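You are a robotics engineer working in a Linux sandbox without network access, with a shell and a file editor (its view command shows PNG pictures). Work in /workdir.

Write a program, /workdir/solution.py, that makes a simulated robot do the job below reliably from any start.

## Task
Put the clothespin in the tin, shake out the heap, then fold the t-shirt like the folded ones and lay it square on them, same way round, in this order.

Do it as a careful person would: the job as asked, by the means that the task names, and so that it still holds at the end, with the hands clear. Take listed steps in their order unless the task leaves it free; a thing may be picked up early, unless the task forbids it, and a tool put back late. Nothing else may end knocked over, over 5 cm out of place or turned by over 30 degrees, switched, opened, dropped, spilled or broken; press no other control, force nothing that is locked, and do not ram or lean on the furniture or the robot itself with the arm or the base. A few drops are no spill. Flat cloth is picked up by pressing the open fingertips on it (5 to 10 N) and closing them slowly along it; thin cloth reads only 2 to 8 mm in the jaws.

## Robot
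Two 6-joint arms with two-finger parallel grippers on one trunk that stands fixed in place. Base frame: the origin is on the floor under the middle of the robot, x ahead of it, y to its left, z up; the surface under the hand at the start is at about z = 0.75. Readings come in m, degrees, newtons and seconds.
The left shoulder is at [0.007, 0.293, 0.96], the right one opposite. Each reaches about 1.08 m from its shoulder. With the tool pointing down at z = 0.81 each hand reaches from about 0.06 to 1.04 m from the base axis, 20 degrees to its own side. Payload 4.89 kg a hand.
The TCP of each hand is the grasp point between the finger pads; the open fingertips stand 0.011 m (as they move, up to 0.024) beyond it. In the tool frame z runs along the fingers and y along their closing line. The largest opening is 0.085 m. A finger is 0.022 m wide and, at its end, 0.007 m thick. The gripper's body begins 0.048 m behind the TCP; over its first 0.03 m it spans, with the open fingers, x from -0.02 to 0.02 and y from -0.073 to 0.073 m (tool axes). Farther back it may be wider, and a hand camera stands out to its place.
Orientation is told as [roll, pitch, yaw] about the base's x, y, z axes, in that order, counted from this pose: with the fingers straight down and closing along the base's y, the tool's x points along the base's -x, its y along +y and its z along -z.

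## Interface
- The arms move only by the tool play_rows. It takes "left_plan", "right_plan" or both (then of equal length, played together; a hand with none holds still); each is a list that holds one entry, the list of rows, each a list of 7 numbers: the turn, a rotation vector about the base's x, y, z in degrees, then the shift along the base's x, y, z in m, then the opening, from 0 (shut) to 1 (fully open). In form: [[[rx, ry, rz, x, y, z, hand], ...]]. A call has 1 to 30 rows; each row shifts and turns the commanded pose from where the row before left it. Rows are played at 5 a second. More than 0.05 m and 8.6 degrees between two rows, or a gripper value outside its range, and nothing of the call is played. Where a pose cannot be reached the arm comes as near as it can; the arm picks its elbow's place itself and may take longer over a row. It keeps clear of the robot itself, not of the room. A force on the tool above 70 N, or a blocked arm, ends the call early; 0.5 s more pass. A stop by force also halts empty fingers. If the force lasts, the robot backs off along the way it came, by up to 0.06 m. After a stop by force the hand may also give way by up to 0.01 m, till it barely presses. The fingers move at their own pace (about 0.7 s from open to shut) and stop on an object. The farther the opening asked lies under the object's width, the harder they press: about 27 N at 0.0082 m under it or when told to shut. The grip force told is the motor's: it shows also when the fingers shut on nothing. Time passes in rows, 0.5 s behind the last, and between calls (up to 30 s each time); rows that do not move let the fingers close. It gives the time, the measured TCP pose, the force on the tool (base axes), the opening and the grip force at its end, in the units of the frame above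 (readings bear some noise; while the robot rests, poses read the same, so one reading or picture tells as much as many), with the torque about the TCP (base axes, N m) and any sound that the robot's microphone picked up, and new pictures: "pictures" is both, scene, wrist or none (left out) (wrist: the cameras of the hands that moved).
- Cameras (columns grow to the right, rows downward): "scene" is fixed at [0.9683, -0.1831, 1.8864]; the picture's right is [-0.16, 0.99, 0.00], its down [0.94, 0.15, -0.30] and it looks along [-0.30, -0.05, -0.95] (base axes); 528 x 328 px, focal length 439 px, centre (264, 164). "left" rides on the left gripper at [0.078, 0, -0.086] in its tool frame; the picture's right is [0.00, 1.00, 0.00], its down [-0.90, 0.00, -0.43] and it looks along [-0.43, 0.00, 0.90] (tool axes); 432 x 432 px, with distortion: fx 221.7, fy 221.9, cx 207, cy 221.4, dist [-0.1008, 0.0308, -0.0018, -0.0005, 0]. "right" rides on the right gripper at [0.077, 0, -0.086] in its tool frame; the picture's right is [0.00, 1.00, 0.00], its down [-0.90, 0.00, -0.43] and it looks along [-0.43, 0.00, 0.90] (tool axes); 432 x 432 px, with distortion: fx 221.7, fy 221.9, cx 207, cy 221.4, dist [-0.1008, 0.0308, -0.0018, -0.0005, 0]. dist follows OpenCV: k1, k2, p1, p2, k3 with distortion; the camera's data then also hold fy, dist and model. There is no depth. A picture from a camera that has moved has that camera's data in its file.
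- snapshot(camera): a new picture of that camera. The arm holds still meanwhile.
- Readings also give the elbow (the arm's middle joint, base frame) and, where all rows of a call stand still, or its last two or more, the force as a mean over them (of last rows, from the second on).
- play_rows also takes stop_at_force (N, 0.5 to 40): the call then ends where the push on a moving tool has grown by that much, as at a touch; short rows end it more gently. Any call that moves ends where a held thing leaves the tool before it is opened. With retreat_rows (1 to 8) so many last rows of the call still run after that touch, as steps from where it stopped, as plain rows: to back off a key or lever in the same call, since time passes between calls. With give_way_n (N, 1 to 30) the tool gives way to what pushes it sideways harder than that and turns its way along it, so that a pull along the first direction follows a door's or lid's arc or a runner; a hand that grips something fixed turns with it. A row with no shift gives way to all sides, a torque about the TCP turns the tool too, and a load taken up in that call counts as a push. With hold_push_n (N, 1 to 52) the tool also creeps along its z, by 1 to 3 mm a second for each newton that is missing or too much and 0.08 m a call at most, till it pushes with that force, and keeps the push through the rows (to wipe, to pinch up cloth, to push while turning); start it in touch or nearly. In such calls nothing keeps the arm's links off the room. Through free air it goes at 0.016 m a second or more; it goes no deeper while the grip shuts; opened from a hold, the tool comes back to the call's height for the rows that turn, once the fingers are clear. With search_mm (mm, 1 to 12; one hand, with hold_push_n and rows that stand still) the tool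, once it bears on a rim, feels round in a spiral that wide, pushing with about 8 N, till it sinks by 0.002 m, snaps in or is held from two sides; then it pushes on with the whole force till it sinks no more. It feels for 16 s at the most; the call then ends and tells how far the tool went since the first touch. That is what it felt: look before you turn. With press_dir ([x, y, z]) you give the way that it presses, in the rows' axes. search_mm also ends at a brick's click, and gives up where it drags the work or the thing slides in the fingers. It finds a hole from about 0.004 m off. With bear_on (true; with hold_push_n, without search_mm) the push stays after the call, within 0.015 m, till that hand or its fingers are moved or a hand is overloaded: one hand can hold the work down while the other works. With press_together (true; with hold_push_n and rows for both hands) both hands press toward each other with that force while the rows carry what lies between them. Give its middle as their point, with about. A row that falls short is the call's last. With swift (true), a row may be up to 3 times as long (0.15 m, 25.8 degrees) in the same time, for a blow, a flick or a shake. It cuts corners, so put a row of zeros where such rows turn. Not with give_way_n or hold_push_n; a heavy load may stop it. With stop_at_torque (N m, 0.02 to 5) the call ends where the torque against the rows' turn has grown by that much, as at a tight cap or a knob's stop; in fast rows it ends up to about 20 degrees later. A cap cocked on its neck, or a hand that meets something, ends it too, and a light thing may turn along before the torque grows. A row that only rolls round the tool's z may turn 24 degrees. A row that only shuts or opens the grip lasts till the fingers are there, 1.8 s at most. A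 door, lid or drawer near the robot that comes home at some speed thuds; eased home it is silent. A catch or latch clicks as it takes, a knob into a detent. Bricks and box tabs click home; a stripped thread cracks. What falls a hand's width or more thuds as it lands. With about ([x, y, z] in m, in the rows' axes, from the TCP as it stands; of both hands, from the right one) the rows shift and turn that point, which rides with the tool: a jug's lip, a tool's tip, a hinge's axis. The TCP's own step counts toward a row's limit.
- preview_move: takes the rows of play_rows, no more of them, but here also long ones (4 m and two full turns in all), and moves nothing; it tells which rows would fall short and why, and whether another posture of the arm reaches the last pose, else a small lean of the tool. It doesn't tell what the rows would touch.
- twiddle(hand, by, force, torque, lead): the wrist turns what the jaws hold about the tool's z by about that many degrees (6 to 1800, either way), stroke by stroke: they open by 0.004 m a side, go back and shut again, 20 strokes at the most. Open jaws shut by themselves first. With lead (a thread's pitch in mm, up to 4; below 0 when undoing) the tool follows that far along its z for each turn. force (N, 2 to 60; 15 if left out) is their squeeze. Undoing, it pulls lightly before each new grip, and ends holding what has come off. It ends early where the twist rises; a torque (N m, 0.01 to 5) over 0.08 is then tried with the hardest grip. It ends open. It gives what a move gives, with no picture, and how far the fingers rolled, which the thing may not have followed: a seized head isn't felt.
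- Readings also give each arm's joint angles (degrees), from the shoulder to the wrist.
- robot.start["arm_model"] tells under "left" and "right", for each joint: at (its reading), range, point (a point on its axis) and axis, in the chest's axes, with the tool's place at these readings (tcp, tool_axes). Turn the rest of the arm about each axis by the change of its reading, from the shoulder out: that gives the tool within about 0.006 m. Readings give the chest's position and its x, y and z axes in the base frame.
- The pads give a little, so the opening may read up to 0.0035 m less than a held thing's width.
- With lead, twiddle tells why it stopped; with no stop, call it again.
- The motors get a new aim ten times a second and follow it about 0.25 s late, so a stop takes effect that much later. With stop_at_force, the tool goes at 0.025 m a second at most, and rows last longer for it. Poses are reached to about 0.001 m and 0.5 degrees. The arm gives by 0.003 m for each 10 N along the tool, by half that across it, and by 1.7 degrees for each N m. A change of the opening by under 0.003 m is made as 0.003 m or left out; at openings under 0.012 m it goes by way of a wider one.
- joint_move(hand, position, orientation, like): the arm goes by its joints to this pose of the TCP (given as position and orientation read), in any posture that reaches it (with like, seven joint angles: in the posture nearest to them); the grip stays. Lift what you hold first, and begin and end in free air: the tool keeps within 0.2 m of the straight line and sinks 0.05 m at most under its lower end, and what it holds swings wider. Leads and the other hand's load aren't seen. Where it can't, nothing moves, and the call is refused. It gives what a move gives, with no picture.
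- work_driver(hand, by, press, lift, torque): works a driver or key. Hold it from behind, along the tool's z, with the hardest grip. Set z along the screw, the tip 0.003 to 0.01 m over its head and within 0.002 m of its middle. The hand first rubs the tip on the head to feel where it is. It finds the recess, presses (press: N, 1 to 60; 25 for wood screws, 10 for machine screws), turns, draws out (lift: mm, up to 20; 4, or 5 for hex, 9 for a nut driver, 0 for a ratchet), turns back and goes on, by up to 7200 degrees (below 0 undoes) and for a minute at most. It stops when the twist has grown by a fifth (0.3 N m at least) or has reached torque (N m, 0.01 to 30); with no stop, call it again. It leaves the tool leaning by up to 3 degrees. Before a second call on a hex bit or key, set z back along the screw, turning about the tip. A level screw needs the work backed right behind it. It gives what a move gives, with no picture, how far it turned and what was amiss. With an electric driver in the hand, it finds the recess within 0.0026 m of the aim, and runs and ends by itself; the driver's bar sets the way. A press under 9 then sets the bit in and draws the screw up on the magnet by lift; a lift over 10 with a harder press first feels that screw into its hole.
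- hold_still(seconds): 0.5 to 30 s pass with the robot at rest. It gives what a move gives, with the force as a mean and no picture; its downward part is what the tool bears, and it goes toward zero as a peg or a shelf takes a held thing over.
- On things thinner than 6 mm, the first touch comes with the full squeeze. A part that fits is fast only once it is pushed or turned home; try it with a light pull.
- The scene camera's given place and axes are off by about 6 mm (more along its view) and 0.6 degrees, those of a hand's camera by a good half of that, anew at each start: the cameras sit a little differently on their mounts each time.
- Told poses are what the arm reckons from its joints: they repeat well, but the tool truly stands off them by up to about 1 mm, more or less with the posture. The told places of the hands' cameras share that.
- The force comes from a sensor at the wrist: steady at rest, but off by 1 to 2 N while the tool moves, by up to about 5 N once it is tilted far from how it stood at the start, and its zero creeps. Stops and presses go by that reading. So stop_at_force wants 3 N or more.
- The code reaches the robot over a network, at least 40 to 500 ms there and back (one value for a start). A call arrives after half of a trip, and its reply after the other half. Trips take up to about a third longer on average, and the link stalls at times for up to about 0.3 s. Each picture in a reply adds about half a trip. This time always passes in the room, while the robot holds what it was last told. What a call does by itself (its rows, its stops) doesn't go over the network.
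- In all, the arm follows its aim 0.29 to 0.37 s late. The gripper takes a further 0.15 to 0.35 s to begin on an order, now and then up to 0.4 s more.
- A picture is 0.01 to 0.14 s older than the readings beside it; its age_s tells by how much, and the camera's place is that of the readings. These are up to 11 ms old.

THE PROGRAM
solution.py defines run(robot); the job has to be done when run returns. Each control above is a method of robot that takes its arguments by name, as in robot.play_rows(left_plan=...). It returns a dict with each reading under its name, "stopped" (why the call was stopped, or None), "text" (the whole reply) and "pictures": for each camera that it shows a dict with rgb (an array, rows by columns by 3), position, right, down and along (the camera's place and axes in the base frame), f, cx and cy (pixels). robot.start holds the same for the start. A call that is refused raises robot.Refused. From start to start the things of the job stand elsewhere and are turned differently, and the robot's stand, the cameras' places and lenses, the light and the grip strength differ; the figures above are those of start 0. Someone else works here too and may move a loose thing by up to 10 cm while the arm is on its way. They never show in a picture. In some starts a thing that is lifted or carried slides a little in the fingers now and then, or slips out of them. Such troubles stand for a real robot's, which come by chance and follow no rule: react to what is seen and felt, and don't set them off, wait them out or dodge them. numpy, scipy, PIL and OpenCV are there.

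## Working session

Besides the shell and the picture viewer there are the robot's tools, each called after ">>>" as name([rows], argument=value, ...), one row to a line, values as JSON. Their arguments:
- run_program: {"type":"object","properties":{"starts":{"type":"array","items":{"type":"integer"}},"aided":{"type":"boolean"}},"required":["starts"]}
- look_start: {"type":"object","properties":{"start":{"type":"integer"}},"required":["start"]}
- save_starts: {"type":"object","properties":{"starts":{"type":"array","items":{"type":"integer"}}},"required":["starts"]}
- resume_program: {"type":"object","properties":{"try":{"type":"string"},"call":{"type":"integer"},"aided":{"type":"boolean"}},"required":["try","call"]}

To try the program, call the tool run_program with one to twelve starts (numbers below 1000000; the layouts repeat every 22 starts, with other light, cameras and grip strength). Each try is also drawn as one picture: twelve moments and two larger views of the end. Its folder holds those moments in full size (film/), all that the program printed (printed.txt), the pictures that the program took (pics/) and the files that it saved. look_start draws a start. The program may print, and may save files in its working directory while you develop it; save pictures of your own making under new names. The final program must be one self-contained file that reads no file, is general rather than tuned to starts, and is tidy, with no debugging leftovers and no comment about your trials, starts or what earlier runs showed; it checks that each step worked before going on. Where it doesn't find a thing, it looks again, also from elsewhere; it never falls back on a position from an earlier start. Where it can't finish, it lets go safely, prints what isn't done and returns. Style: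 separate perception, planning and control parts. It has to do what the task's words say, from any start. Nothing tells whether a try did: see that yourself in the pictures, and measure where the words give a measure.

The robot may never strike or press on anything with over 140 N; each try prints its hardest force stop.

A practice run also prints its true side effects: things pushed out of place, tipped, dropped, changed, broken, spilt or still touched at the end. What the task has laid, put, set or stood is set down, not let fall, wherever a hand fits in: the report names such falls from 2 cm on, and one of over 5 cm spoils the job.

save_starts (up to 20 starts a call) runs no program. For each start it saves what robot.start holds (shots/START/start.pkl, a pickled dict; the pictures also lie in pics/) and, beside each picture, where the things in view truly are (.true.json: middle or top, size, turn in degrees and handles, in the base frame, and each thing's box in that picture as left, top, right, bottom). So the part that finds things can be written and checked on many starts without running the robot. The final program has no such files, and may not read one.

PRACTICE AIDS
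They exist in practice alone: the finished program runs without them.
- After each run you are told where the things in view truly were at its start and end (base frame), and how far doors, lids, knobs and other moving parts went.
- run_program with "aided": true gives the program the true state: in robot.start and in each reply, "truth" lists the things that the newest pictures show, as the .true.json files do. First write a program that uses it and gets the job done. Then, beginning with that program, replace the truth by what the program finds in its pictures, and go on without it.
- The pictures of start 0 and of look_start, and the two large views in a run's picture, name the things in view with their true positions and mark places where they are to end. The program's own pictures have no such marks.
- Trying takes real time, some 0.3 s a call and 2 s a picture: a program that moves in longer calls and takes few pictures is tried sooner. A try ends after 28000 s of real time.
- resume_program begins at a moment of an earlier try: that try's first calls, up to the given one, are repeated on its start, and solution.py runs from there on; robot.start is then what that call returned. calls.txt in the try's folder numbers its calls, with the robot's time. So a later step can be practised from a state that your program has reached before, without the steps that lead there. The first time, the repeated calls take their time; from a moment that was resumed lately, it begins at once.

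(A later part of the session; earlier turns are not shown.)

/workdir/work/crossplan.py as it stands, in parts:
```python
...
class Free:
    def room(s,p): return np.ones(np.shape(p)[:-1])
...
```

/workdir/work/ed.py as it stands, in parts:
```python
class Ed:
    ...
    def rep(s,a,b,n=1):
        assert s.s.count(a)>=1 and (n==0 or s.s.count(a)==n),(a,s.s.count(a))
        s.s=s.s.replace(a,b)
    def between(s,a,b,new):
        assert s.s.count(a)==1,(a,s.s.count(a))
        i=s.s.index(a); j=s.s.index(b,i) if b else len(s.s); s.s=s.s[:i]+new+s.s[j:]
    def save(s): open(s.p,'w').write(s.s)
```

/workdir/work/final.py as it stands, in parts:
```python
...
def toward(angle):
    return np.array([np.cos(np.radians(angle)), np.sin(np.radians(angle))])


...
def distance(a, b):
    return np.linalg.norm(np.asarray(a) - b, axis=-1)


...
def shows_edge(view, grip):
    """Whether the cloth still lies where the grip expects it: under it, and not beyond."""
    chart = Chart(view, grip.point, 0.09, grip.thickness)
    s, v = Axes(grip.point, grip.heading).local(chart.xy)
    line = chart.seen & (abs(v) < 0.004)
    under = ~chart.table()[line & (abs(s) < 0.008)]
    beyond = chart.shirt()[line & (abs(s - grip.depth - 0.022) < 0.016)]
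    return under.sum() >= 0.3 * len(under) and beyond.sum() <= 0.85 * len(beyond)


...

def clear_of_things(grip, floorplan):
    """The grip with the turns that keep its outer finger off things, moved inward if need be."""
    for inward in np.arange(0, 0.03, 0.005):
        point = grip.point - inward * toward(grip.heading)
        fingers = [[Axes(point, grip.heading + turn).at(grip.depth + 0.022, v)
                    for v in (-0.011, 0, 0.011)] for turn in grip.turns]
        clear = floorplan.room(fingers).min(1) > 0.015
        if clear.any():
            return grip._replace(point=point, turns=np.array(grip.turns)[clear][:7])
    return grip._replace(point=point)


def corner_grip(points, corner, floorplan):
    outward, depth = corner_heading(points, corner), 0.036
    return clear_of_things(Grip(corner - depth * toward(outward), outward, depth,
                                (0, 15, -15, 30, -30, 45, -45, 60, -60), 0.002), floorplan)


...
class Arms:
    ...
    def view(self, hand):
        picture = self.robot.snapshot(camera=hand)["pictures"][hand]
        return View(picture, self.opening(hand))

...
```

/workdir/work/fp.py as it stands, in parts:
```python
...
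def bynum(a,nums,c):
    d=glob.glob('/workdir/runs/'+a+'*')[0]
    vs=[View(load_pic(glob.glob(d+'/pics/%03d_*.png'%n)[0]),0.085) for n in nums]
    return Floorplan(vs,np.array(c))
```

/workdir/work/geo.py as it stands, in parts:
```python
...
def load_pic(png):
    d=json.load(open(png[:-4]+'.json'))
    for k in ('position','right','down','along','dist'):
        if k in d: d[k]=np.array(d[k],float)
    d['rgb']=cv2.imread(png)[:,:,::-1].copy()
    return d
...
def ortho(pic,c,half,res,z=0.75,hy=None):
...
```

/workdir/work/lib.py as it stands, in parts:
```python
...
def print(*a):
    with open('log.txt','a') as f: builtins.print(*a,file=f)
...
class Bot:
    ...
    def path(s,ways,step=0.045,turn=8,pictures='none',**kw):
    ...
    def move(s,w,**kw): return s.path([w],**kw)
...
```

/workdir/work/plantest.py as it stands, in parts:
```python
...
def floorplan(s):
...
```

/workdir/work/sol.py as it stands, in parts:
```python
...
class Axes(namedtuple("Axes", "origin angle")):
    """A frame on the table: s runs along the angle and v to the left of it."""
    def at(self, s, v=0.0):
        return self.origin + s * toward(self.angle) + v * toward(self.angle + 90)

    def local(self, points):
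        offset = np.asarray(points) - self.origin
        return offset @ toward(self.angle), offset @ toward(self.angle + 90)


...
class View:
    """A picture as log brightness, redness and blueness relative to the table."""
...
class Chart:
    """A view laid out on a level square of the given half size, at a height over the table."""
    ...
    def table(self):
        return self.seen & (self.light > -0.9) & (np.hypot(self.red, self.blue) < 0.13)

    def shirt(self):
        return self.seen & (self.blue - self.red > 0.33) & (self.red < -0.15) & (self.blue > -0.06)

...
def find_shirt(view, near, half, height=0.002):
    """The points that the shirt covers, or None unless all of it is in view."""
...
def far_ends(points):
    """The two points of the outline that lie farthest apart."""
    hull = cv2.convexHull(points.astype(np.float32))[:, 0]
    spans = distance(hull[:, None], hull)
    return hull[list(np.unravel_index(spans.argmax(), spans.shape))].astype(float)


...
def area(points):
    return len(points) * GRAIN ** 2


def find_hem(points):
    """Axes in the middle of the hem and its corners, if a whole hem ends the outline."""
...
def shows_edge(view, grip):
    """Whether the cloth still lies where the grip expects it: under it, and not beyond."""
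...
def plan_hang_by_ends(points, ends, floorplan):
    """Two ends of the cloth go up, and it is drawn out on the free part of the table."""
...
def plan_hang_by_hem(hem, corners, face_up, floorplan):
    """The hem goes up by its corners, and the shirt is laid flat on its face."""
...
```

```bash
cd /workdir; sed -n 1100,1727p work/sol.py
```

```text
# ------------------------------------------------------------------------------------- control

GIVE = 0.00043    # how far a hand that presses on the table gives for each newton
FLAP = [(0.07, 0), (0.07, 0), (-0.07, 0), (-0.07, 0)] * 3 + [(0, 0)] * 5
BOUNCE = [(0, -0.09), (0, -0.09), (0, 0), (0, 0)] * 2


class Arms:
    """Plays routes on the robot and keeps track of where the hands were sent."""

    def __init__(self, robot):
        self.robot = robot
        self.reply = robot.start
        self.sent = {hand: self.measured(hand, self.opening(hand)) for hand in SIDE}
        self.barred = []    # poses to which a hand could not come down

    def opening(self, hand):
        return min(self.reply[hand + "_opening"], OPEN)

    def force(self, hand):
        return np.array(self.reply[hand + "_force"])

    def measured(self, hand, gap):
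        turn = Rotation.from_euler("xyz", self.reply[hand + "_orientation"], degrees=True)
        along = turn.apply([0, 0, -1])
        lean = toward(heading(along)) * np.degrees(np.arccos(np.clip(-along[2], -1, 1)))
        level = Rotation.from_rotvec([-lean[1], lean[0], 0], degrees=True) * turn
        tip = self.reply[hand + "_position"] + along * tip_lead(gap)
        return unwound(hand, np.r_[tip, heading(level.apply([1, 0, 0])), lean, gap])

    def view(self, hand):
        picture = self.robot.snapshot(camera=hand)["pictures"][hand]
        return View(picture, self.opening(hand))

    def rows(self, routes, step, turn):
        """Each hand's poses from where it was sent, cut into steps, and the rows between them."""
        paths = {hand: [self.sent[hand]] for hand in routes}
        for stage in zip(*routes.values()):
            changes = [abs(end - paths[hand][-1]) for hand, end in zip(routes, stage)]
            angle = max(np.linalg.norm(change[3:6]) for change in changes)
            shift = max(np.linalg.norm(change[:3]) + 0.2 * change[GAP] for change in changes)
            count = max(1, int(np.ceil(max(angle / turn, (shift + 0.0004 * angle) / step))))
            for hand, end in zip(routes, stage):
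                paths[hand].extend(straight(paths[hand][-1], end, count))
        rows = {}
        for hand, path in paths.items():
            path = np.array(path)
            tcp, turns = tool_frames(path)
            rows[hand] = np.c_[(turns[1:] * turns[:-1].inv()).as_rotvec(degrees=True),
                               np.diff(tcp, axis=0), np.clip(path[1:, GAP] / OPEN, 0, 1)]
        return paths, rows

    def shortfall(self, routes):
        """About how far the robot's own preview finds the routes out of reach, over all poses."""
        rows = self.rows(routes, 1.0, 150)[1]
        plans = {hand + "_plan": [hand_rows[:30].tolist()] for hand, hand_rows in rows.items()}
        text = self.robot.preview_move(**plans)["text"]
        misses = re.findall(r"short: row ([\d, ]+).*?short by ([\d.]+) m and ([\d.]+)", text)
        if len(misses) < text.count("fall short"):
            return np.inf
        return sum(len(numbers.split(",")) * max(float(shift), float(turn) / 500, 0.001)
                   for numbers, shift, turn in misses)

    def first_in_reach(self, plans):
        """The moves of the first plan in reach, else of one that misses by little, else None."""
        least, nearest = 0.013, None
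        for moves in plans:
            if any(distance(move.touch[:3], bar[:3]) < 0.01 and distance(move.touch, bar) < 8
                   for move in moves.values() for bar in self.barred):
                continue
            hovers = hover_poses(moves)
            routes = {hand: [move.touch, move.shut, *move.carry, *move.leave[-2:]]
                      for hand, move in moves.items()}
            count = max(map(len, routes.values()))
            shortfall = self.shortfall({hand: [rest_pose(hand), hovers[hand],
                                               *routes.get(hand, [hovers[hand]] * count)]
                                        for hand in SIDE})
            if shortfall < least and not self.way_to(hovers):
                shortfall += 0.01
            if not shortfall:
                return moves
            if shortfall < least:
                least, nearest = shortfall, moves
        return nearest

    def follow(self, routes, step=0.045, turn=8.0, **options):
        """Takes the hands through their poses together; tells whether they got to the end."""
        paths, rows = self.rows(routes, step, turn)
        if step > 0.05:
            options["swift"] = True
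        for first in range(0, max(map(len, rows.values())), 30):
            plans = {hand + "_plan": [r[first:first + 30].tolist()] for hand, r in rows.items()}
            self.reply = self.robot.play_rows(**plans, pictures="none", **options)
            arrived = not self.reply["stopped"]
            for hand, path in paths.items():
                aim = path[min(first + 30, len(path) - 1)]
                now = self.measured(hand, aim[GAP])
                arrived &= distance(now[:3], aim[:3]) < 0.015
                pressing = arrived and self.force(hand)[2] > 2.5
                self.sent[hand] = aim if pressing else now
            if not arrived:
                return False
        return True

    def progress(self, routes):
        """The index of the poses that the hands are nearest to."""
        return sum(distance(np.array(route)[:, :3], self.sent[hand][:3])
                   for hand, route in routes.items()).argmin()

    def draw(self, routes, step=0.045):
        """Follows the routes to their ends, even if something slips from the fingers on the way."""
        for _ in range(4):
            if self.follow(routes, step):
                return
            if "left the tool" not in (self.reply["stopped"] or ""):
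                break
            index = self.progress(routes)
            routes = {hand: route[index:] for hand, route in routes.items()}
        raise Trouble("the hands were held up")

    def way_to(self, goals):
        """Routes through free air to the goals that the robot finds in reach, or None."""
        for legs in itertools.islice(plan_travel(self.sent, goals), 12):
            now, routes = dict(self.sent), {hand: [] for hand in SIDE}
            for leg in legs:
                leg = thinned(now, leg)
                count = max(map(len, leg.values()))
                for hand in SIDE:
                    routes[hand].extend(leg.get(hand, [now[hand]] * count))
                    now[hand] = routes[hand][-1]
            if not self.shortfall(routes):
                return routes
        return None

    def travel(self, goals):
        """Takes both empty hands to their goals, by way of their rest poses if need be."""
        been_home = False
        for _ in range(3):
            routes = self.way_to(goals)
            if routes and self.follow(routes, 0.12, 22):
                return
            if not routes:
                if been_home:
                    break
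                self.go_home()
                been_home = True
        raise Trouble("the hands cannot get there")

    def go_home(self):
        """Takes the arms by their joints to their rest poses, from wherever they are stuck."""
        self.follow({hand: [raised(self.sent[hand])] for hand in SIDE})
        for hand in sorted(SIDE, key=lambda hand: -SIDE[hand] * self.sent[hand][1]):
            self.reply = self.robot.joint_move(
                hand=hand, position=rest_pose(hand)[:3].tolist(), orientation=[0, 0, 0],
                like=list(self.robot.start[hand + "_joint angles"]))
            self.sent[hand] = self.measured(hand, self.opening(hand))

    def approach(self, hand, goal):
        self.travel({hand: goal, OTHER[hand]: rest_pose(OTHER[hand], goal)})

    def look(self, target, height):
        plan = plan_look(target, height)
        if not plan:
            raise Trouble("no camera gets a view of the spot")
        hand, goal = plan
        self.travel({hand: goal, OTHER[hand]: rest_pose(OTHER[hand], target)})
        return self.view(hand)

    def feel_height(self, spot):
        """Touches down on the spot and gives its height over the table."""
        poses = np.array([pose(spot, height) for height in (0.11, 0)])
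        hand = min(SIDE, key=lambda hand: (eased(hand, poses) is None,
                                           distance(spot, arm_base(hand))))
        above, below = nudged(hand, poses)
        self.approach(hand, above)
        self.follow({hand: [below]}, stop_at_force=4)
        height = self.measured(hand, OPEN)[2] - TABLE
        self.draw({hand: [above]})
        return height

    def slide(self, hand, poses):
        """Presses the open fingertips on the cloth and takes it along through the poses."""
        self.approach(hand, moved(poses[0], up=0.08))
        self.draw({hand: [moved(poses[0], up=up) for up in (0.02, 0.008, 0.002)]})
        up = 0.002 + np.clip((self.force(hand)[2] - 10) * GIVE, -0.006, 0.015)
        self.draw({hand: moved(poses, up=up)})
        self.draw({hand: [moved(self.sent[hand], up=0.08)]})

    def push(self, hand, poses):
        """Comes down with care at the second pose, then goes through the others."""
        self.approach(hand, poses[0])
        if not self.follow({hand: poses[1:2]}, stop_at_force=6):
            raise Trouble("there is no room for the fingers beside the pile")
        self.draw({hand: poses[2:]}, 0.025)

    def holds(self, hand):
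        return self.sent[hand][GAP] == 0 and self.opening(hand) > 0.0009

    def pinch(self, moves, least=0.0012, press=6.5):
        """Presses the open fingertips on the cloth and sweeps the outer one in.

        A hand that holds less than the least thickness tries again, deeper and harder.
        Gives the moves as they were begun, or None if the cloth is not held.
        """
        self.travel(hover_poses(moves))
        if not all(shows_edge(self.view(hand), move.grip) for hand, move in moves.items()):
            return None
        empty = moves
        for attempt, enough in enumerate((least, least, 0.0012)):
            if not self.follow({hand: [moved(move.touch, up=up) for up in (0.015, 0.005, 0)]
                                for hand, move in empty.items()}):
                highest = max(empty, key=lambda hand: self.sent[hand][2] - empty[hand].touch[2])
                self.barred.append(empty[highest].touch)
                break
            routes = {}
            for hand, move in empty.items():
                up = np.clip((self.force(hand)[2] - press - 2 * attempt) * GIVE, -0.004, 0.01)
                routes[hand] = straight(moved(move.touch, up=up),
                                        moved(move.shut, up=up + 0.001), 3)
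            self.draw(routes)
            empty = {hand: move for hand, move in empty.items() if self.opening(hand) < enough}
            if not empty:
                return moves
            self.draw({hand: [moved(move.touch, up=up) for up in (0.008, 0.02)]
                       for hand, move in empty.items()})
            empty = {hand: deeper(move) for hand, move in empty.items()}
            moves = {**moves, **empty}
        self.let_go()
        return None

    def carry(self, routes, step=0.04):
        if not self.follow(routes, step) or not all(map(self.holds, routes)):
            raise Trouble("the load slipped or the hands were held up")

    def lay(self, moves, step, last_return):
        """Carries the pinched cloth and lets go of it; tells whether it went all the way.

        If it slips no later than at the pose of the last return, it is laid back instead.
        """
        routes = {hand: move.carry for hand, move in moves.items()}
        if not self.follow(routes, step):
            index = self.progress(routes)
            if index <= last_return and not all(map(self.holds, moves)):
                self.draw({hand: way_back(hand, moves[hand], index) for hand in moves}, step)
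                return False
            self.draw({hand: route[index:] for hand, route in routes.items()}, step)
        self.draw({hand: move.leave for hand, move in moves.items()})
        return True

    def pull_taut(self):
        """Parts the hands till the cloth between them pulls, then eases off; gives the span."""
        way = toward(heading(self.sent["left"] - self.sent["right"]))
        more = (0.52 - distance(self.sent["left"][:2], self.sent["right"][:2])) / 2
        self.follow({hand: [moved(self.sent[hand], SIDE[hand] * more * way)] for hand in SIDE},
                    stop_at_force=3)
        self.draw({hand: [moved(self.sent[hand], -SIDE[hand] * 0.01 * way)] for hand in SIDE})
        return distance(self.sent["left"][:2], self.sent["right"][:2])

    def shake(self, strokes):
        """Shakes the hanging cloth; the strokes are (forward, upward) from where the hands are."""
        way = toward(heading(self.sent["left"] - self.sent["right"]) - 90)
        self.follow({hand: nudged(hand, [moved(self.sent[hand], s * way, up) for s, up in strokes])
                     for hand in SIDE}, 0.145, 22)

    def let_go(self):
        """Sets down whatever the hands hold and lifts them clear."""
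        full = list(filter(self.holds, SIDE))
        if full:
            self.follow({hand: [moved(self.sent[hand], up=TABLE + 0.015 - self.sent[hand][2])]
                         for hand in full}, stop_at_force=6)
        self.follow({hand: [moved(self.sent[hand], up=0.003, gap=0.04)] * 2
                     + [raised(self.sent[hand], 0.04)] for hand in SIDE})


# ----------------------------------------------------------------------------------------- job

class Job:
    LOOKOUTS = [(0.6, 0.0), (0.6, -0.45), (0.6, 0.45), (0.4, -0.3), (0.4, 0.6), (0.85, -0.3),
                (0.85, 0.3), (0.7, -0.75), (0.7, 0.75), (0.4, 0.1)]

    def __init__(self, robot):
        self.arms = Arms(robot)
        self.views = [View(picture, self.arms.opening(camera) if camera in SIDE else None)
                      for camera, picture in robot.start["pictures"].items()]
        self.pile = self.pile_home = self.pile_top = self.floorplan = None
        self.shirt_at = self.collar = None
        self.hangs, self.neat = [], False

    def locate(self, name, finder, height, near=None, colour=None):
        """Finds a thing and measures it from above; gives what was found and that view."""
        def middle(found):
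            return found.centre if isinstance(found, Box) else found.mean(0)

        def sightings():
            if near is not None:
                yield near
            recent = self.views[:-7:-1]
            lookouts = ([self.look(np.array(spot), 0.55)] for spot in self.LOOKOUTS)
            for views in itertools.chain([recent], lookouts):
                for view in views:
                    found = finder(view, view.middle(), 0.7)
                    if found is not None:
                        yield middle(found)
                for view in views if colour else ():
< truncated 71 characters >)
                                if all(distance(spot, other) > 0.1 for other in tried))

        tried = []
        for spot in sightings():
            tried.append(spot)
            for rise in (0, 0.1):
                if not plan_look(spot, height + rise):
                    break
                view = self.look(spot, height + rise)
                found = finder(view, spot, 0.42)
                if found is not None and (rise or distance(middle(found), spot) < 0.08):
                    return found, view
                spot = spot if found is None else middle(found)
        raise Trouble(name + " is nowhere to be seen")

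    def look(self, spot, height):
        self.views.append(self.arms.look(spot, height))
        return self.views[-1]

    def see_peg(self, near=None):
        return self.locate("the clothespin", find_peg, 0.33, near)[0]

    def see_tin(self, near=None):
        return self.locate("the tin", find_tin, 0.33, near, (Chart.tin, 0.003))

    def see_pile(self, near=None):
        return self.locate("the pile", find_pile, 0.38, near, (Chart.pile, 0.012))[0]

    def see_shirt(self, height=0.52, level=0.002):
        points, view = self.locate("the t-shirt", functools.partial(find_shirt, height=level),
                                   height, self.shirt_at, (Chart.shirt, 0.01))
        self.shirt_at = points.mean(0)
        return points, view

    def attempt(self, step, tries):
        """Repeats a step till it gives a result; after trouble the hands let go first."""
        reason = "it does not work out"
        for _ in range(tries):
            try:
                result = step()
                if result:
                    return result
            except (Trouble, ValueError, self.arms.robot.Refused) as trouble:
                print("trouble:", trouble)  # dbg
                reason = trouble
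                self.arms.let_go()
        raise Trouble(reason)

    def pick_peg(self, tin):
        """Grips the clothespin; gives the hand, its pose there and its pose in the tin."""
        arms, peg = self.arms, self.see_peg()
        for _ in range(4):
            hand, take, put = plan_peg(peg, tin)
            arms.approach(hand, moved(take, up=0.09, gap=OPEN))
            expected, close_up = peg.centre, find_peg(arms.view(hand), peg.centre, 0.2)
            peg = close_up or self.see_peg(expected)
            if distance(peg.centre, expected) < 0.015:
                break
        else:
            raise Trouble("the clothespin does not stay in its place")
        take[:2] = peg.centre
        if not close_up:
            arms.approach(hand, moved(take, up=0.09, gap=OPEN))
        if tin.beyond(peg.centre) < 0.04:    # the fingers open only below the tin's rim
            arms.follow({hand: [moved(take, up=up, gap=0) for up in (0.08, 0.055)]})
            arms.follow({hand: [moved(take, up=0.02, gap=0)]}, stop_at_force=3)
            arms.follow({hand: [moved(arms.sent[hand], up=0.002, gap=take[GAP])] * 3})
        else:
            arms.follow({hand: [moved(take, up=0.022)]})
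        arms.follow({hand: [take]}, stop_at_force=6)
        higher = max(arms.sent[hand][2] - take[2], 0)
        take, put = moved(take, up=higher, gap=0), moved(put, up=higher)
        arms.follow({hand: [take]})
        if not 0.01 < arms.opening(hand) < 0.025:
            raise Trouble("the fingers missed the clothespin")
        return hand, take, put

    def put_peg_in_tin(self):
        """Carries the clothespin just over the tin's rim, so that it could not fall far."""
        arms = self.arms
        tin, view = self.see_tin()
        if shows_peg_in(view, tin) and not shows_peg_on_rim(view, tin):
            return True
        hand, take, put = self.pick_peg(tin)
        lifted = moved(take, up=0.052)
        arms.carry({hand: [lifted, moved(put, up=0.046)]})
        if not shows_tin_at(arms.view(hand), tin):
            arms.carry({hand: nudged(hand, [moved(put, up=0.25)])})
            tin = find_tin(arms.view(hand), tin.centre, 0.25)
            if tin is None:
                arms.carry({hand: [lifted]})
                raise Trouble("the tin is no longer where it was")
            put[:2] = tin.centre
            put[YAW] += wrap(tin.angle - put[YAW], 180)
            arms.carry({hand: [moved(put, up=0.046)]})
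        arms.follow({hand: [moved(put, up=-0.002)]}, stop_at_force=5)
        arms.follow({hand: [moved(arms.sent[hand], gap=0.032)]})
        arms.follow({hand: [moved(put, up=0.08, gap=0.032)]})
        tin, view = self.see_tin(tin.centre)
        return shows_peg_in(view, tin)

    def survey(self):
        """Measures the pile and maps the free table between it and the heap."""
        first = len(self.views)
        self.pile = self.see_pile()
        self.pile_top = self.arms.feel_height(self.pile.centre)
        print("pile", self.pile, self.pile_top)  # dbg
        self.see_shirt(0.45)
        between = self.shirt_at + np.outer((0.6, 0.3), self.pile.centre - self.shirt_at)
        for spot in (*between + (0.2, 0), between.mean(0)):
            self.look(spot, 0.5)
        self.floorplan = Floorplan(self.views[first:], between.mean(0))
        return True

    def hang_and_lay(self, moves, strokes):
        """Lifts the pinched cloth, shakes it out and draws it down on the table."""
        arms = self.arms
        arms.draw({hand: move.carry[:HANG + 1] for hand, move in moves.items()}, 0.04)
        left, right = (moves[hand].carry[-1, :2] for hand in SIDE)
        taut = 0
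        if all(map(arms.holds, SIDE)):
            taut = arms.pull_taut() - distance(left, right)
        if all(map(arms.holds, SIDE)):
            arms.shake(strokes)

        def parted(hand, poses, wider):
            shift = np.multiply.outer(toward(heading(left - right)), SIDE[hand] * wider / 2)
            return nudged(hand, poses + np.pad(shift.T, ((0, 0), (0, 5))))

        lays = {hand: move.carry[HANG + 1:] for hand, move in moves.items()}
        wider = np.full(len(lays["left"]), taut if all(map(arms.holds, SIDE)) else -0.1)
        wider[-1] = min(wider[-1], 0.03)
        self.shirt_at = np.mean([lay[[-3, -1], :2] for lay in lays.values()], (0, 1))
        arms.draw({hand: parted(hand, lay, wider) for hand, lay in lays.items()}, 0.048)
        arms.draw({hand: parted(hand, move.leave, wider[-1:]) for hand, move in moves.items()})

    def move_cloth(self, plans):
        """Makes the first of the moves that is in reach; tells whether the cloth came along."""
        moves = self.arms.first_in_reach(plans)
        if not moves:
            raise Trouble("the hands do not reach the cloth")
        moves = self.arms.pinch(moves)
        return bool(moves) and self.arms.lay(moves, 0.035, 2)

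    def open_out(self):
        """Gives the box of the shirt's body if it lies flat on its face; else works toward that."""
        points, view = self.see_shirt(level=self.level() + 0.002)
        if (self.pile.beyond(points) < 0).mean() > 0.1:
            self.move_cloth(plan_take_off(points, self.pile, self.pile_top, self.floorplan))
            return None
        found = find_hem(points)
        print("area", area(points), "hem", found and found[0])  # dbg
        if found and (self.hangs[-1:] != ["hem"] or area(points) > 0.112):
            hem, *corners = found
            body = fit_box(points, hem.angle, (0.08, 0.52))
            face_up = area(points) > 0.112 and find_print(view, points) is not None
            again = self.hangs.count("hem")
            print("body", body, area(points) / body.length / body.width, face_up)  # dbg
            if not face_up and lies_flat(points, body, max(0.99 - 0.01 * again, 0.95)):
                return body
            kind, strokes = "hem", FLAP + BOUNCE if again % 2 else BOUNCE
            plans = plan_hang_by_hem(hem, corners, face_up, self.floorplan)
        else:
            ends, again = far_ends(points), self.hangs.count("ends")
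            if again >= 2:
                ends[again % 2] = third_end(points, ends)
            kind, strokes = "ends", FLAP
            plans = plan_hang_by_ends(points, ends, self.floorplan)
        moves = self.arms.first_in_reach(plans)
        if not moves:
            self.move_cloth(plan_tug(points, self.floorplan))
            return None
        moves = self.arms.pinch(moves, 0.0018)
        if moves:
            self.hangs.append(kind)
            self.hang_and_lay(moves, strokes)
        return None

    def fold_side(self, body, side):
        """Tells whether this side is turned in with its sleeve; else works toward that."""
        points, _ = self.see_shirt(level=0.008)
        half_width = self.pile.width / 2 - 0.003
        bulge = np.percentile(side * body.axes.local(points)[1], 99.7) - half_width
        print("bulge", bulge)  # dbg
        if bulge < 0.013:
            return True
        self.move_cloth(plan_side_fold(points, body.axes, side, half_width, self.floorplan))
        return False

    def fold_across(self, body):
        """Turns the shoulders over onto the hem; tells whether they came along."""
        points, _ = self.see_shirt(level=0.008)
        strip = fit_box(points, body.angle)
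        print("strip", strip, area(points) / strip.length / strip.width)  # dbg
        if abs(strip.width + 0.01 - self.pile.width) > 0.035 or strip.length < body.length - 0.04:
            raise Trouble("the sides are not folded straight")
        moves = self.arms.first_in_reach(
            plan_cross_fold(points, strip, self.pile.length + 0.017, self.floorplan))
        if not moves:
            self.arms.slide(*plan_twist(strip, nearer(strip)))
            return False
        moves = self.arms.pinch(moves, 0.0015, 8.5)
        folded = bool(moves) and self.arms.lay(moves, 0.035, 2)
        if folded:
            self.shirt_at, self.collar = strip.axes.at(-0.12), strip.angle + 180
        return folded

    def fold(self):
        body = self.attempt(self.open_out, 8)
        self.hangs = []
        for side in (1, -1):
            self.attempt(functools.partial(self.fold_side, body, side), 7)
        self.attempt(functools.partial(self.fold_across, body), 5)

    def level(self):
        """The height of what the shirt lies on."""
        return self.pile_top if self.pile.beyond(self.shirt_at) < 0 else 0.0

    def see_packet(self):
        """The box of the folded shirt, which has to lie chest up and fit to be lifted."""
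        points, view = self.see_shirt(0.4, self.level() + 0.018)
        chest, self.neat = find_print(view, points), False
        if chest is not None:
            packet = fit_packet(points, chest, self.collar)
            flaw = untidiness(points, packet, self.pile)
            print("packet", packet, area(points) / packet.length / packet.width, np.percentile(packet.beyond(points), 99.9), flaw)  # dbg
            if flaw < 1.7:
                self.neat = flaw < 1.3
                return packet
        raise Trouble("the t-shirt is not folded neatly")

    def shift_pile(self, goal):
        """Pushes the pile to the goal, with the shirt if that lies on it, and finds it again."""
        self.pile_home = self.pile_home or self.pile
        loaded, offset = self.level() > 0, self.pile.centre - self.shirt_at
        self.arms.push(*plan_push(self.pile, goal))
        if loaded:
            self.shirt_at = goal.centre
            self.see_shirt(0.4, self.pile_top + 0.018)
            self.pile = self.pile._replace(centre=self.shirt_at + offset)
        else:
            self.pile = self.see_pile(goal.centre)

    def restore_pile(self):
        """Pushes the pile back if it was drawn nearer; tells whether it is in its place."""
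        def away():
            return self.pile_home and distance(self.pile.centre, self.pile_home.centre) > 0.028

        if away():
            self.shift_pile(self.pile_home)
        return not away()

    def line_up(self):
        """Turns the packet and draws the pile nearer till both hands can stack; gives the moves."""
        for room in (0.008, 0.008, 0.016, 0.024, 0.024):
            packet = self.see_packet()
            pile = self.pile = self.see_pile(self.pile.centre)
            print("pile", pile)  # dbg
            if abs(wrap(packet.angle - pile.angle)) < 15:
                moves = self.arms.first_in_reach(plan_stacking(packet, 0, pile, self.pile_top))
                if moves:
                    return moves
            turned, drawn = choose_stacking(self.floorplan, packet, pile, self.pile_top, room)
            if misfit(packet, turned) > 0.015:
                self.shirt_at, self.collar = turned.centre, turned.angle
                self.arms.slide(*plan_twist(packet, turned))
            if misfit(pile, drawn) > 0.015:
                self.shift_pile(drawn)
        raise Trouble("the hands do not reach both the t-shirt and the pile")

    def transfer(self, moves):
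        """Lifts the packet onto the pile; tells whether it got there."""
        moves = self.arms.pinch(moves, 0.0045)    # a thinner pinch lacks the inner layers
        arrived = bool(moves) and self.arms.lay(moves, 0.03, len(PEEL_PROFILE) + 1)
        if arrived:
            self.shirt_at = self.pile.centre
        return arrived

    def stack(self):
        """Lays the packet on the pile, and lifts it again if it is neat but does not lie square."""
        if not self.level() and not self.transfer(self.line_up()):
            raise Trouble("the fingers do not keep hold of the folded t-shirt")
        for lifts_left in (2, 1, 0):
            packet = self.see_packet()
            print("misfit", misfit(packet, self.pile))  # dbg
            if not (self.neat and self.level()):
                break
            if misfit(packet, self.pile) < (0.023 if lifts_left else 0.026):
                return True
            plans = plan_stacking(packet, self.pile_top, self.pile, self.pile_top)
            moves = lifts_left and self.arms.first_in_reach(plans)
            if moves:
                self.transfer(moves)
        raise Trouble("the t-shirt does not lie neatly on the pile")

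    def fold_and_stack(self):
        self.restore_pile()
        if not self.neat:
            self.fold()
        return self.attempt(self.stack, 3)

    def withdraw(self):
        self.arms.travel({hand: rest_pose(hand) for hand in SIDE})
        return True


def run(robot):
    job = Job(robot)

    def done(name, step, tries):
        try:
            return job.attempt(step, tries)
        except (Trouble, robot.Refused) as trouble:
            print(f"Not done: {name} ({trouble}).")
            return False

    shirt = "shaking out, folding and stacking the t-shirt"
    if not done("putting the clothespin in the tin", job.put_peg_in_tin, 6):
        print(f"Not done: {shirt}.")
    elif done(shirt, job.survey, 3):
        done(shirt, job.fold_and_stack, 3)
        done("pushing the pile back to its place", job.restore_pile, 3)
    done("taking the hands clear", job.withdraw, 2)
```

```bash
cd /workdir; cat work/fp.py; cat work/geo.py | head -60; ls runs/080_start411/pics | grep png | sed -n 1,40p | tr '\n' ' '; sed -n 1,60p runs/080_start411/calls.txt | grep -n snapshot
```

```text
"fp.py runs: floorplan as the program saw it"
import sys,glob,re; sys.path.insert(0,'/workdir/work')
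from geo import *; from montage import montage; import sol
from sol import *
def load(a):
    d=glob.glob('/workdir/runs/'+a+'*')[0]; lines=open(d+'/log.txt').read().split('\n')
    snaps=[i for i,l in enumerate(lines) if 'snapshot' in l and l.startswith('#')]
    fs=[f for f in sorted(glob.glob(d+'/pics/*.png')) if '/000_' not in f][-len(snaps):]
    ip=[i for i,l in enumerate(lines) if l.startswith('  * pile')][0]
    k0=max(j for j,s in enumerate(snaps) if s<ip); k1=max(j for j,s in enumerate(snaps) if 'survey' in lines[s])
    vs=[View(load_pic(f),0.085) for f in fs[k0:k1+1]]
    pc=np.array([float(x) for x in re.search(r'\[(.*?)\]',lines[ip]).group(1).split(',')])
    for v in vs[::-1][2:]:
        p=find_shirt(v,v.middle(),0.5)
        if p is not None: break
    c=p.mean(0)+0.45*(pc-p.mean(0))
    return Floorplan(vs,c),vs,c,p,pc
if __name__=='__main__':
    ims=[];lab=[]
    for a in sys.argv[1:]:
        f,vs,c,p,pc=load(a)
        im=np.dstack([(255*(1-f.crowding)).astype(np.uint8)]*3).copy()
        for i,site in enumerate(itertools.islice(choose_sites(f,FLAT_OUTLINE,FLAT_SPOTS,0),1)):
            P=np.array([site.at(*q) for q in FLAT_OUTLINE+[(s,-v) for s,v in FLAT_OUTLINE[::-1]]]); print(a,site)
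            cv2.polylines(im,[np.round((P-f.xy[0,0])/f.step)[:,::-1].astype(np.int32)],True,(0,0,255))
        ims.append(cv2.resize(im[::-1,::-1],(300,300),interpolation=cv2.INTER_NEAREST)); lab.append(a[-3:])
    cv2.imwrite('/workdir/work/o.png',montage(ims,min(5,len(ims)),1,lab))
def bynum(a,nums,c):
    d=glob.glob('/workdir/runs/'+a+'*')[0]
    vs=[View(load_pic(glob.glob(d+'/pics/%03d_*.png'%n)[0]),0.085) for n in nums]
    return Floorplan(vs,np.array(c))
import numpy as np, cv2, json, pickle
def load_pic(png):
    d=json.load(open(png[:-4]+'.json'))
    for k in ('position','right','down','along','dist'):
        if k in d: d[k]=np.array(d[k],float)
    d['rgb']=cv2.imread(png)[:,:,::-1].copy()
    return d
def project(pic,P):
    P=np.asarray(P,float)
    d=P-pic['position']
    z=d@pic['along']; z=np.where(z<1e-3,1e-3,z)
    x=d@pic['right']/z; y=d@pic['down']/z
    if pic.get('dist') is not None:
        k1,k2,p1,p2,k3=pic['dist']; r2=x*x+y*y
        s=1+k1*r2+k2*r2*r2+k3*r2**3
        x,y=x*s+2*p1*x*y+p2*(r2+2*x*x), y*s+p1*(r2+2*y*y)+2*p2*x*y
    return np.stack([pic['cx']+pic['f']*x,pic['cy']+pic.get('fy',pic['f'])*y],-1)
def ortho(pic,c,half,res,z=0.75,hy=None):
    "top view: up = +x, left = +y"
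    hy=hy or half
    xs=c[0]+half-np.arange(int(2*half/res))*res
    ys=c[1]+hy-np.arange(int(2*hy/res))*res
    X,Y=np.meshgrid(xs,ys,indexing='ij')
    uv=project(pic,np.stack([X,Y,np.full_like(X,z)],-1)).astype(np.float32)
    return cv2.remap(pic['rgb'],uv[...,0],uv[...,1],cv2.INTER_CUBIC)
000_left.png 000_right.png 000_scene.png 003_right.png 007_right.png 010_right.png 019_right.png 023_right.png 026_right.png 033_right.png 040_right.png 043_right.png 052_left.png 056_left.png 059_right.png 062_left.png 066_left.png 069_left.png 075_left.png 076_right.png 092_right.png 098_left.png 099_right.png 103_right.png 109_left.png 110_right.png 113_right.png 119_left.png 120_right.png 123_right.png 129_left.png 130_right.png 133_right.png 139_left.png 140_right.png 143_right.png 149_left.png 150_right.png 153_right.png 159_left.png 3:3 2.2 s snapshot
6:6 5.7 s snapshot
9:9 9.2 s snapshot
16:16 19.6 s snapshot
19:19 22.9 s snapshot
22:22 26.4 s snapshot
27:27 34.8 s snapshot
33:33 42.9 s snapshot
36:36 45.5 s snapshot
43:43 54.7 s snapshot
46:46 56.8 s snapshot
49:49 59.0 s snapshot
52:52 61.5 s snapshot
55:55 63.0 s snapshot
58:58 65.7 s snapshot
```

```bash
cd /workdir; cat > work/d411.py <<'E'
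import sys,glob; sys.path.insert(0,'/workdir/work')
from geo import *; from montage import montage; import sol, fp
from sol import *
d='/workdir/runs/080_start411/pics/'
L=lambda n: load_pic(glob.glob(d+'%03d_*.png'%n)[0])
v=View(L(56),0.085); 
f=fp.bynum('080_start411',[33,43,52,56,59,62],(0.6,-0.15)) 
pts=find_shirt(View(L(92),0.085),(0.6,0),0.42)
print(area(pts),pts.mean(0))
fd=find_hem(pts); print(fd)
if fd:
    hem,*corners=fd
    pl=plan_hang_by_hem(hem,corners,True,f)
else:
    pl=plan_hang_by_ends(pts,far_ends(pts),f)
m=next(pl)
ims=[]
for h,n in (('left',98),('right',99)):
    g=m[h].grip; print(h,g,m[h].hover[:3], L(n)['position'])
    vw=View(L(n),0.065)
    chart = Chart(vw, g.point, 0.09, g.thickness)
    s, v = Axes(g.point, g.heading).local(chart.xy)
    line = chart.seen & (abs(v) < 0.004)
    under = ~chart.table()[line & (abs(s) < 0.008)]
    beyond = chart.shirt()[line & (abs(s - g.depth - 0.022) < 0.016)]
    print(under.sum(),len(under),beyond.sum(),len(beyond),shows_edge(vw,g))
    ims.append(cv2.imread(glob.glob(d+'%03d_*.png'%n)[0]))
o=ortho(L(92),pts.mean(0),0.36,0.72/432)[:,:,::-1].copy(); c=pts.mean(0)
for h in m:
    g=m[h].grip
    for s in (0,g.depth+0.022):
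        p=Axes(g.point,g.heading).at(s); cv2.circle(o,(int((c[1]+0.36-p[1])*600),int((c[0]+0.36-p[0])*600)),3,(0,0,255),-1)
cv2.imwrite('/workdir/work/o.png',np.hstack([o[:432,:432]]+ims))
E
python3 work/d411.py
```

```text
0.094068 [ 0.73921986 -0.07548106]
(Axes(origin=array([ 0.6045 , -0.08325]), angle=2), array([0.597, 0.075]), array([ 0.612 , -0.2415]))
left Grip(point=array([0.62754012, 0.06005673]), heading=182, depth=0.03, turns=array([  0, -15, -30, -45]), thickness=0.0) [0.60455413 0.05925404 0.83      ] [ 0.6088 -0.0164  0.9377]
33 33 0 63 True
right Grip(point=array([ 0.6664081 , -0.22359027]), heading=182, depth=0.03, turns=(0, 15, 30, 45), thickness=0.0) [ 0.64342211 -0.22439296  0.83      ] [ 0.6454 -0.3007  0.9375]
33 33 58 63 False
```

View /workdir/work/o.png

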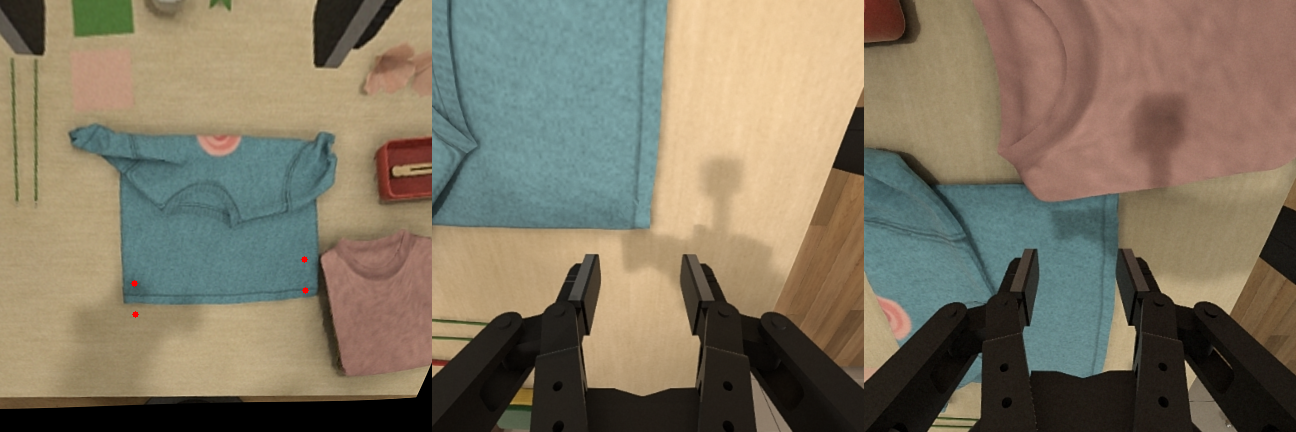

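```bash
cd /workdir; sed -n 683,694p work/sol.py; cat work/ed.py; cat work/wrap_sol.py | head -40; awk '{print $1,$2,$4}' runs/080_start399/calls.txt | grep snapshot | tr '\n' ';' | cut -c1-1500; cat work/tops.py
```

```text
    return cheapest(floorplan, {angle: cost(angle) for angle in range(ahead - 40, ahead + 41, 5)})


# A grip: the inner finger stands at the point, which lies `depth` inside the cloth's edge; the
# outer one starts beyond the edge, in the way of the heading, or turned from it by one of turns.
Grip = namedtuple("Grip", "point heading depth turns thickness", defaults=((0,), 0.0))
# A route: where the fingertips take the pinched cloth. Its yaws are headings of the grip, and
# `keeps` tells for each pose how much of the grip's turn is added to them. The lean that the
# hand has at the pinch falls off by the share `fade` from pose to pose.
Route = namedtuple("Route", "poses keeps fade", defaults=(1 / 6,))
Move = namedtuple("Move", "grip hover touch shut carry leave keeps")

class Ed:
    def __init__(s,p='/workdir/work/sol.py'): s.p=p; s.s=open(p).read()
    def rep(s,a,b,n=1):
        assert s.s.count(a)>=1 and (n==0 or s.s.count(a)==n),(a,s.s.count(a))
        s.s=s.s.replace(a,b)
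    def between(s,a,b,new):
        assert s.s.count(a)==1,(a,s.s.count(a))
        i=s.s.index(a); j=s.s.index(b,i) if b else len(s.s); s.s=s.s[:i]+new+s.s[j:]
    def save(s): open(s.p,'w').write(s.s)
import sys; sys.path.insert(0,'/workdir/work')
import harness, sol
def run(robot): harness.launch(robot, sol.run)
3 2.5 snapshot;6 7.2 snapshot;9 10.3 snapshot;12 13.9 snapshot;15 16.6 snapshot;18 20.3 snapshot;21 23.7 snapshot;26 32.8 snapshot;32 41.4 snapshot;35 44.4 snapshot;42 55.0 snapshot;45 57.5 snapshot;48 61.1 snapshot;51 64.5 snapshot;54 68.6 snapshot;59 75.2 snapshot;60 75.8 snapshot;74 112.5 snapshot;88 129.1 snapshot;89 129.6 snapshot;100 154.4 snapshot;103 156.7 snapshot;106 159.2 snapshot;111 163.9 snapshot;112 164.5 snapshot;119 177.5 snapshot;122 180.6 snapshot;127 186.9 snapshot;128 187.5 snapshot;135 202.4 snapshot;138 205.5 snapshot;156 219.8 snapshot;159 223.3 snapshot;190 243.3 snapshot;193 246.5 snapshot;219 265.4 snapshot;220 265.9 snapshot;227 281.7 snapshot;230 285.2 snapshot;243 319.1 snapshot;246 321.8 snapshot;249 324.5 snapshot;254 329.5 snapshot;255 330.0 snapshot;263 349.1 snapshot;270 365.0 snapshot;
"tops.py RUN_startS [a b]: every view from above, laid out, in order"
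import sys,glob,os; sys.path.insert(0,'/workdir/work')
from geo import *; from montage import montage
d='/workdir/runs/'+sys.argv[1]; a,b=(int(x) for x in sys.argv[2:4]) if len(sys.argv)>2 else (0,9999)
H=float(os.environ.get('H',0.3)); S=int(os.environ.get('S',240)); N=int(os.environ.get('N',5))
ims=[];lab=[]
for f in sorted(glob.glob(d+'/pics/*.png')):
    n=int(os.path.basename(f)[:3])
    if not a<=n<=b or 'scene' in f: continue
    p=load_pic(f)
    if p['position'][2]<1.05: continue
    c=p['position'][:2]
    im=ortho(p,c,H,2*H/S/2,0.755)[:,:,::-1].copy(); im=np.clip(im*(215/np.percentile(im,95)),0,255).astype(np.uint8)
    ims.append(cv2.resize(im,(S,S),interpolation=cv2.INTER_AREA)); lab.append('%d %.2f %.2f'%(n,*c))
cv2.imwrite('/workdir/work/o.png',montage(ims,min(N,len(ims)),1,lab)); print(len(ims))
```

```bash
cd /workdir; cat > work/e4.py <<'E'
import sys; sys.path.insert(0,'/workdir/work')
from ed import Ed
e=Ed()
e.rep('''# outer one starts beyond the edge, in the way of the heading, or turned from it by one of turns.
Grip = namedtuple("Grip", "point heading depth turns thickness", defaults=((0,), 0.0))''',
'''# outer one starts beyond the edge, in the way of the heading, or turned from it by one of turns.
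# Beside a thing, both stand farther in by the inset.
Grip = namedtuple("Grip", "point heading depth turns thickness inset", defaults=((0,), 0.0, 0.0))''')
e.rep('''    beyond = chart.shirt()[line & (abs(s - grip.depth - 0.022) < 0.016)]''',
'''    beyond = chart.shirt()[line & (abs(s - grip.depth - grip.inset - 0.022) < 0.016)]''')
e.rep('''    chart = Chart(view, grip.point, 0.09, grip.thickness)''','''    chart = Chart(view, grip.point, 0.11, grip.thickness)''')
e.between('def clear_of_things(','def corner_grip(','''def clear_of_things(grip, floorplan):
    """The grip with the turns that keep its outer finger off things, moved inward if need be."""
    for inset in np.arange(0, 0.03, 0.005):
        inner = grip._replace(point=grip.point - inset * toward(grip.heading), inset=inset)
        fingers = [[Axes(inner.point, grip.heading + turn).at(grip.depth + 0.022, v)
                    for v in (-0.011, 0, 0.011)] for turn in grip.turns]
        clear = floorplan.room(fingers).min(1) > 0.015
        if clear.any():
            return inner._replace(turns=np.array(grip.turns)[clear][:7])
    return inner


''')
e.rep('''        self.barred = []    # poses to which a hand could not come down
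''','''        self.barred = []    # poses to which a hand could not come down
        self.doubted = []    # points at which the cloth last seemed to have been moved
''')
e.rep('''    def pinch(self, moves, least=0.0012, press=6.5):''','''    def sees_edges(self, moves):
        """Whether the cloth still lies as planned; where it was found again, it is not doubted."""
        grips = {hand: move.grip for hand, move in moves.items()
                 if all(distance(move.grip.point, point) > 0.01 for point in self.doubted)}
        self.doubted = [grip.point for hand, grip in grips.items()
                        if not shows_edge(self.view(hand), grip)]
        return not self.doubted

    def pinch(self, moves, least=0.0012, press=6.5):''')
e.rep('''        if not all(shows_edge(self.view(hand), move.grip) for hand, move in moves.items()):
            return None''','''        if not self.sees_edges(moves):
            return None''')
e.save()
E
python3 work/e4.py && sed -i 's/abs(s - g.depth - 0.022)/abs(s - g.depth - g.inset - 0.022)/' work/d411.py && python3 work/d411.py; N=6 S=220 python3 work/tops.py 080_start399 60 999
```

```text
0.094068 [ 0.73921986 -0.07548106]
(Axes(origin=array([ 0.6045 , -0.08325]), angle=2), array([0.597, 0.075]), array([ 0.612 , -0.2415]))
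left Grip(point=array([0.62754012, 0.06005673]), heading=182, depth=0.03, turns=array([  0, -15, -30, -45]), thickness=0.0, inset=np.float64(0.0)) [0.60455413 0.05925404 0.83      ] [ 0.6088 -0.0164  0.9377]
33 33 0 63 True
right Grip(point=array([ 0.6664081 , -0.22359027]), heading=182, depth=0.03, turns=(0, 15, 30, 45), thickness=0.0, inset=np.float64(0.025)) [ 0.64342211 -0.22439296  0.83      ] [ 0.6454 -0.3007  0.9375]
33 33 8 60 True
19
```

View /workdir/work/o.png

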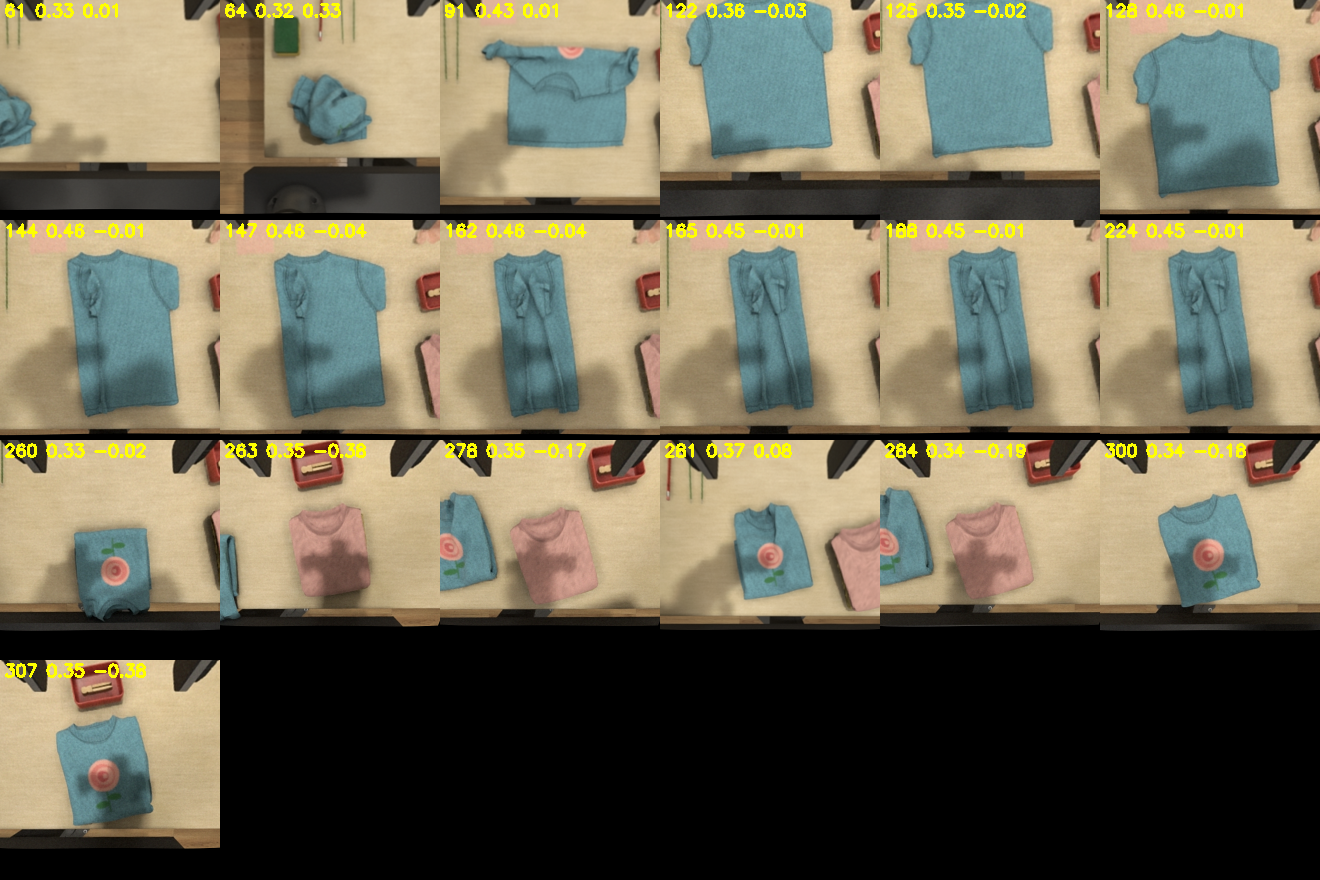

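```bash
cd /workdir; cp work/sol.py work/sol_v14.py; cp work/wrap_sol.py solution.py
```

```text
(no output)
```

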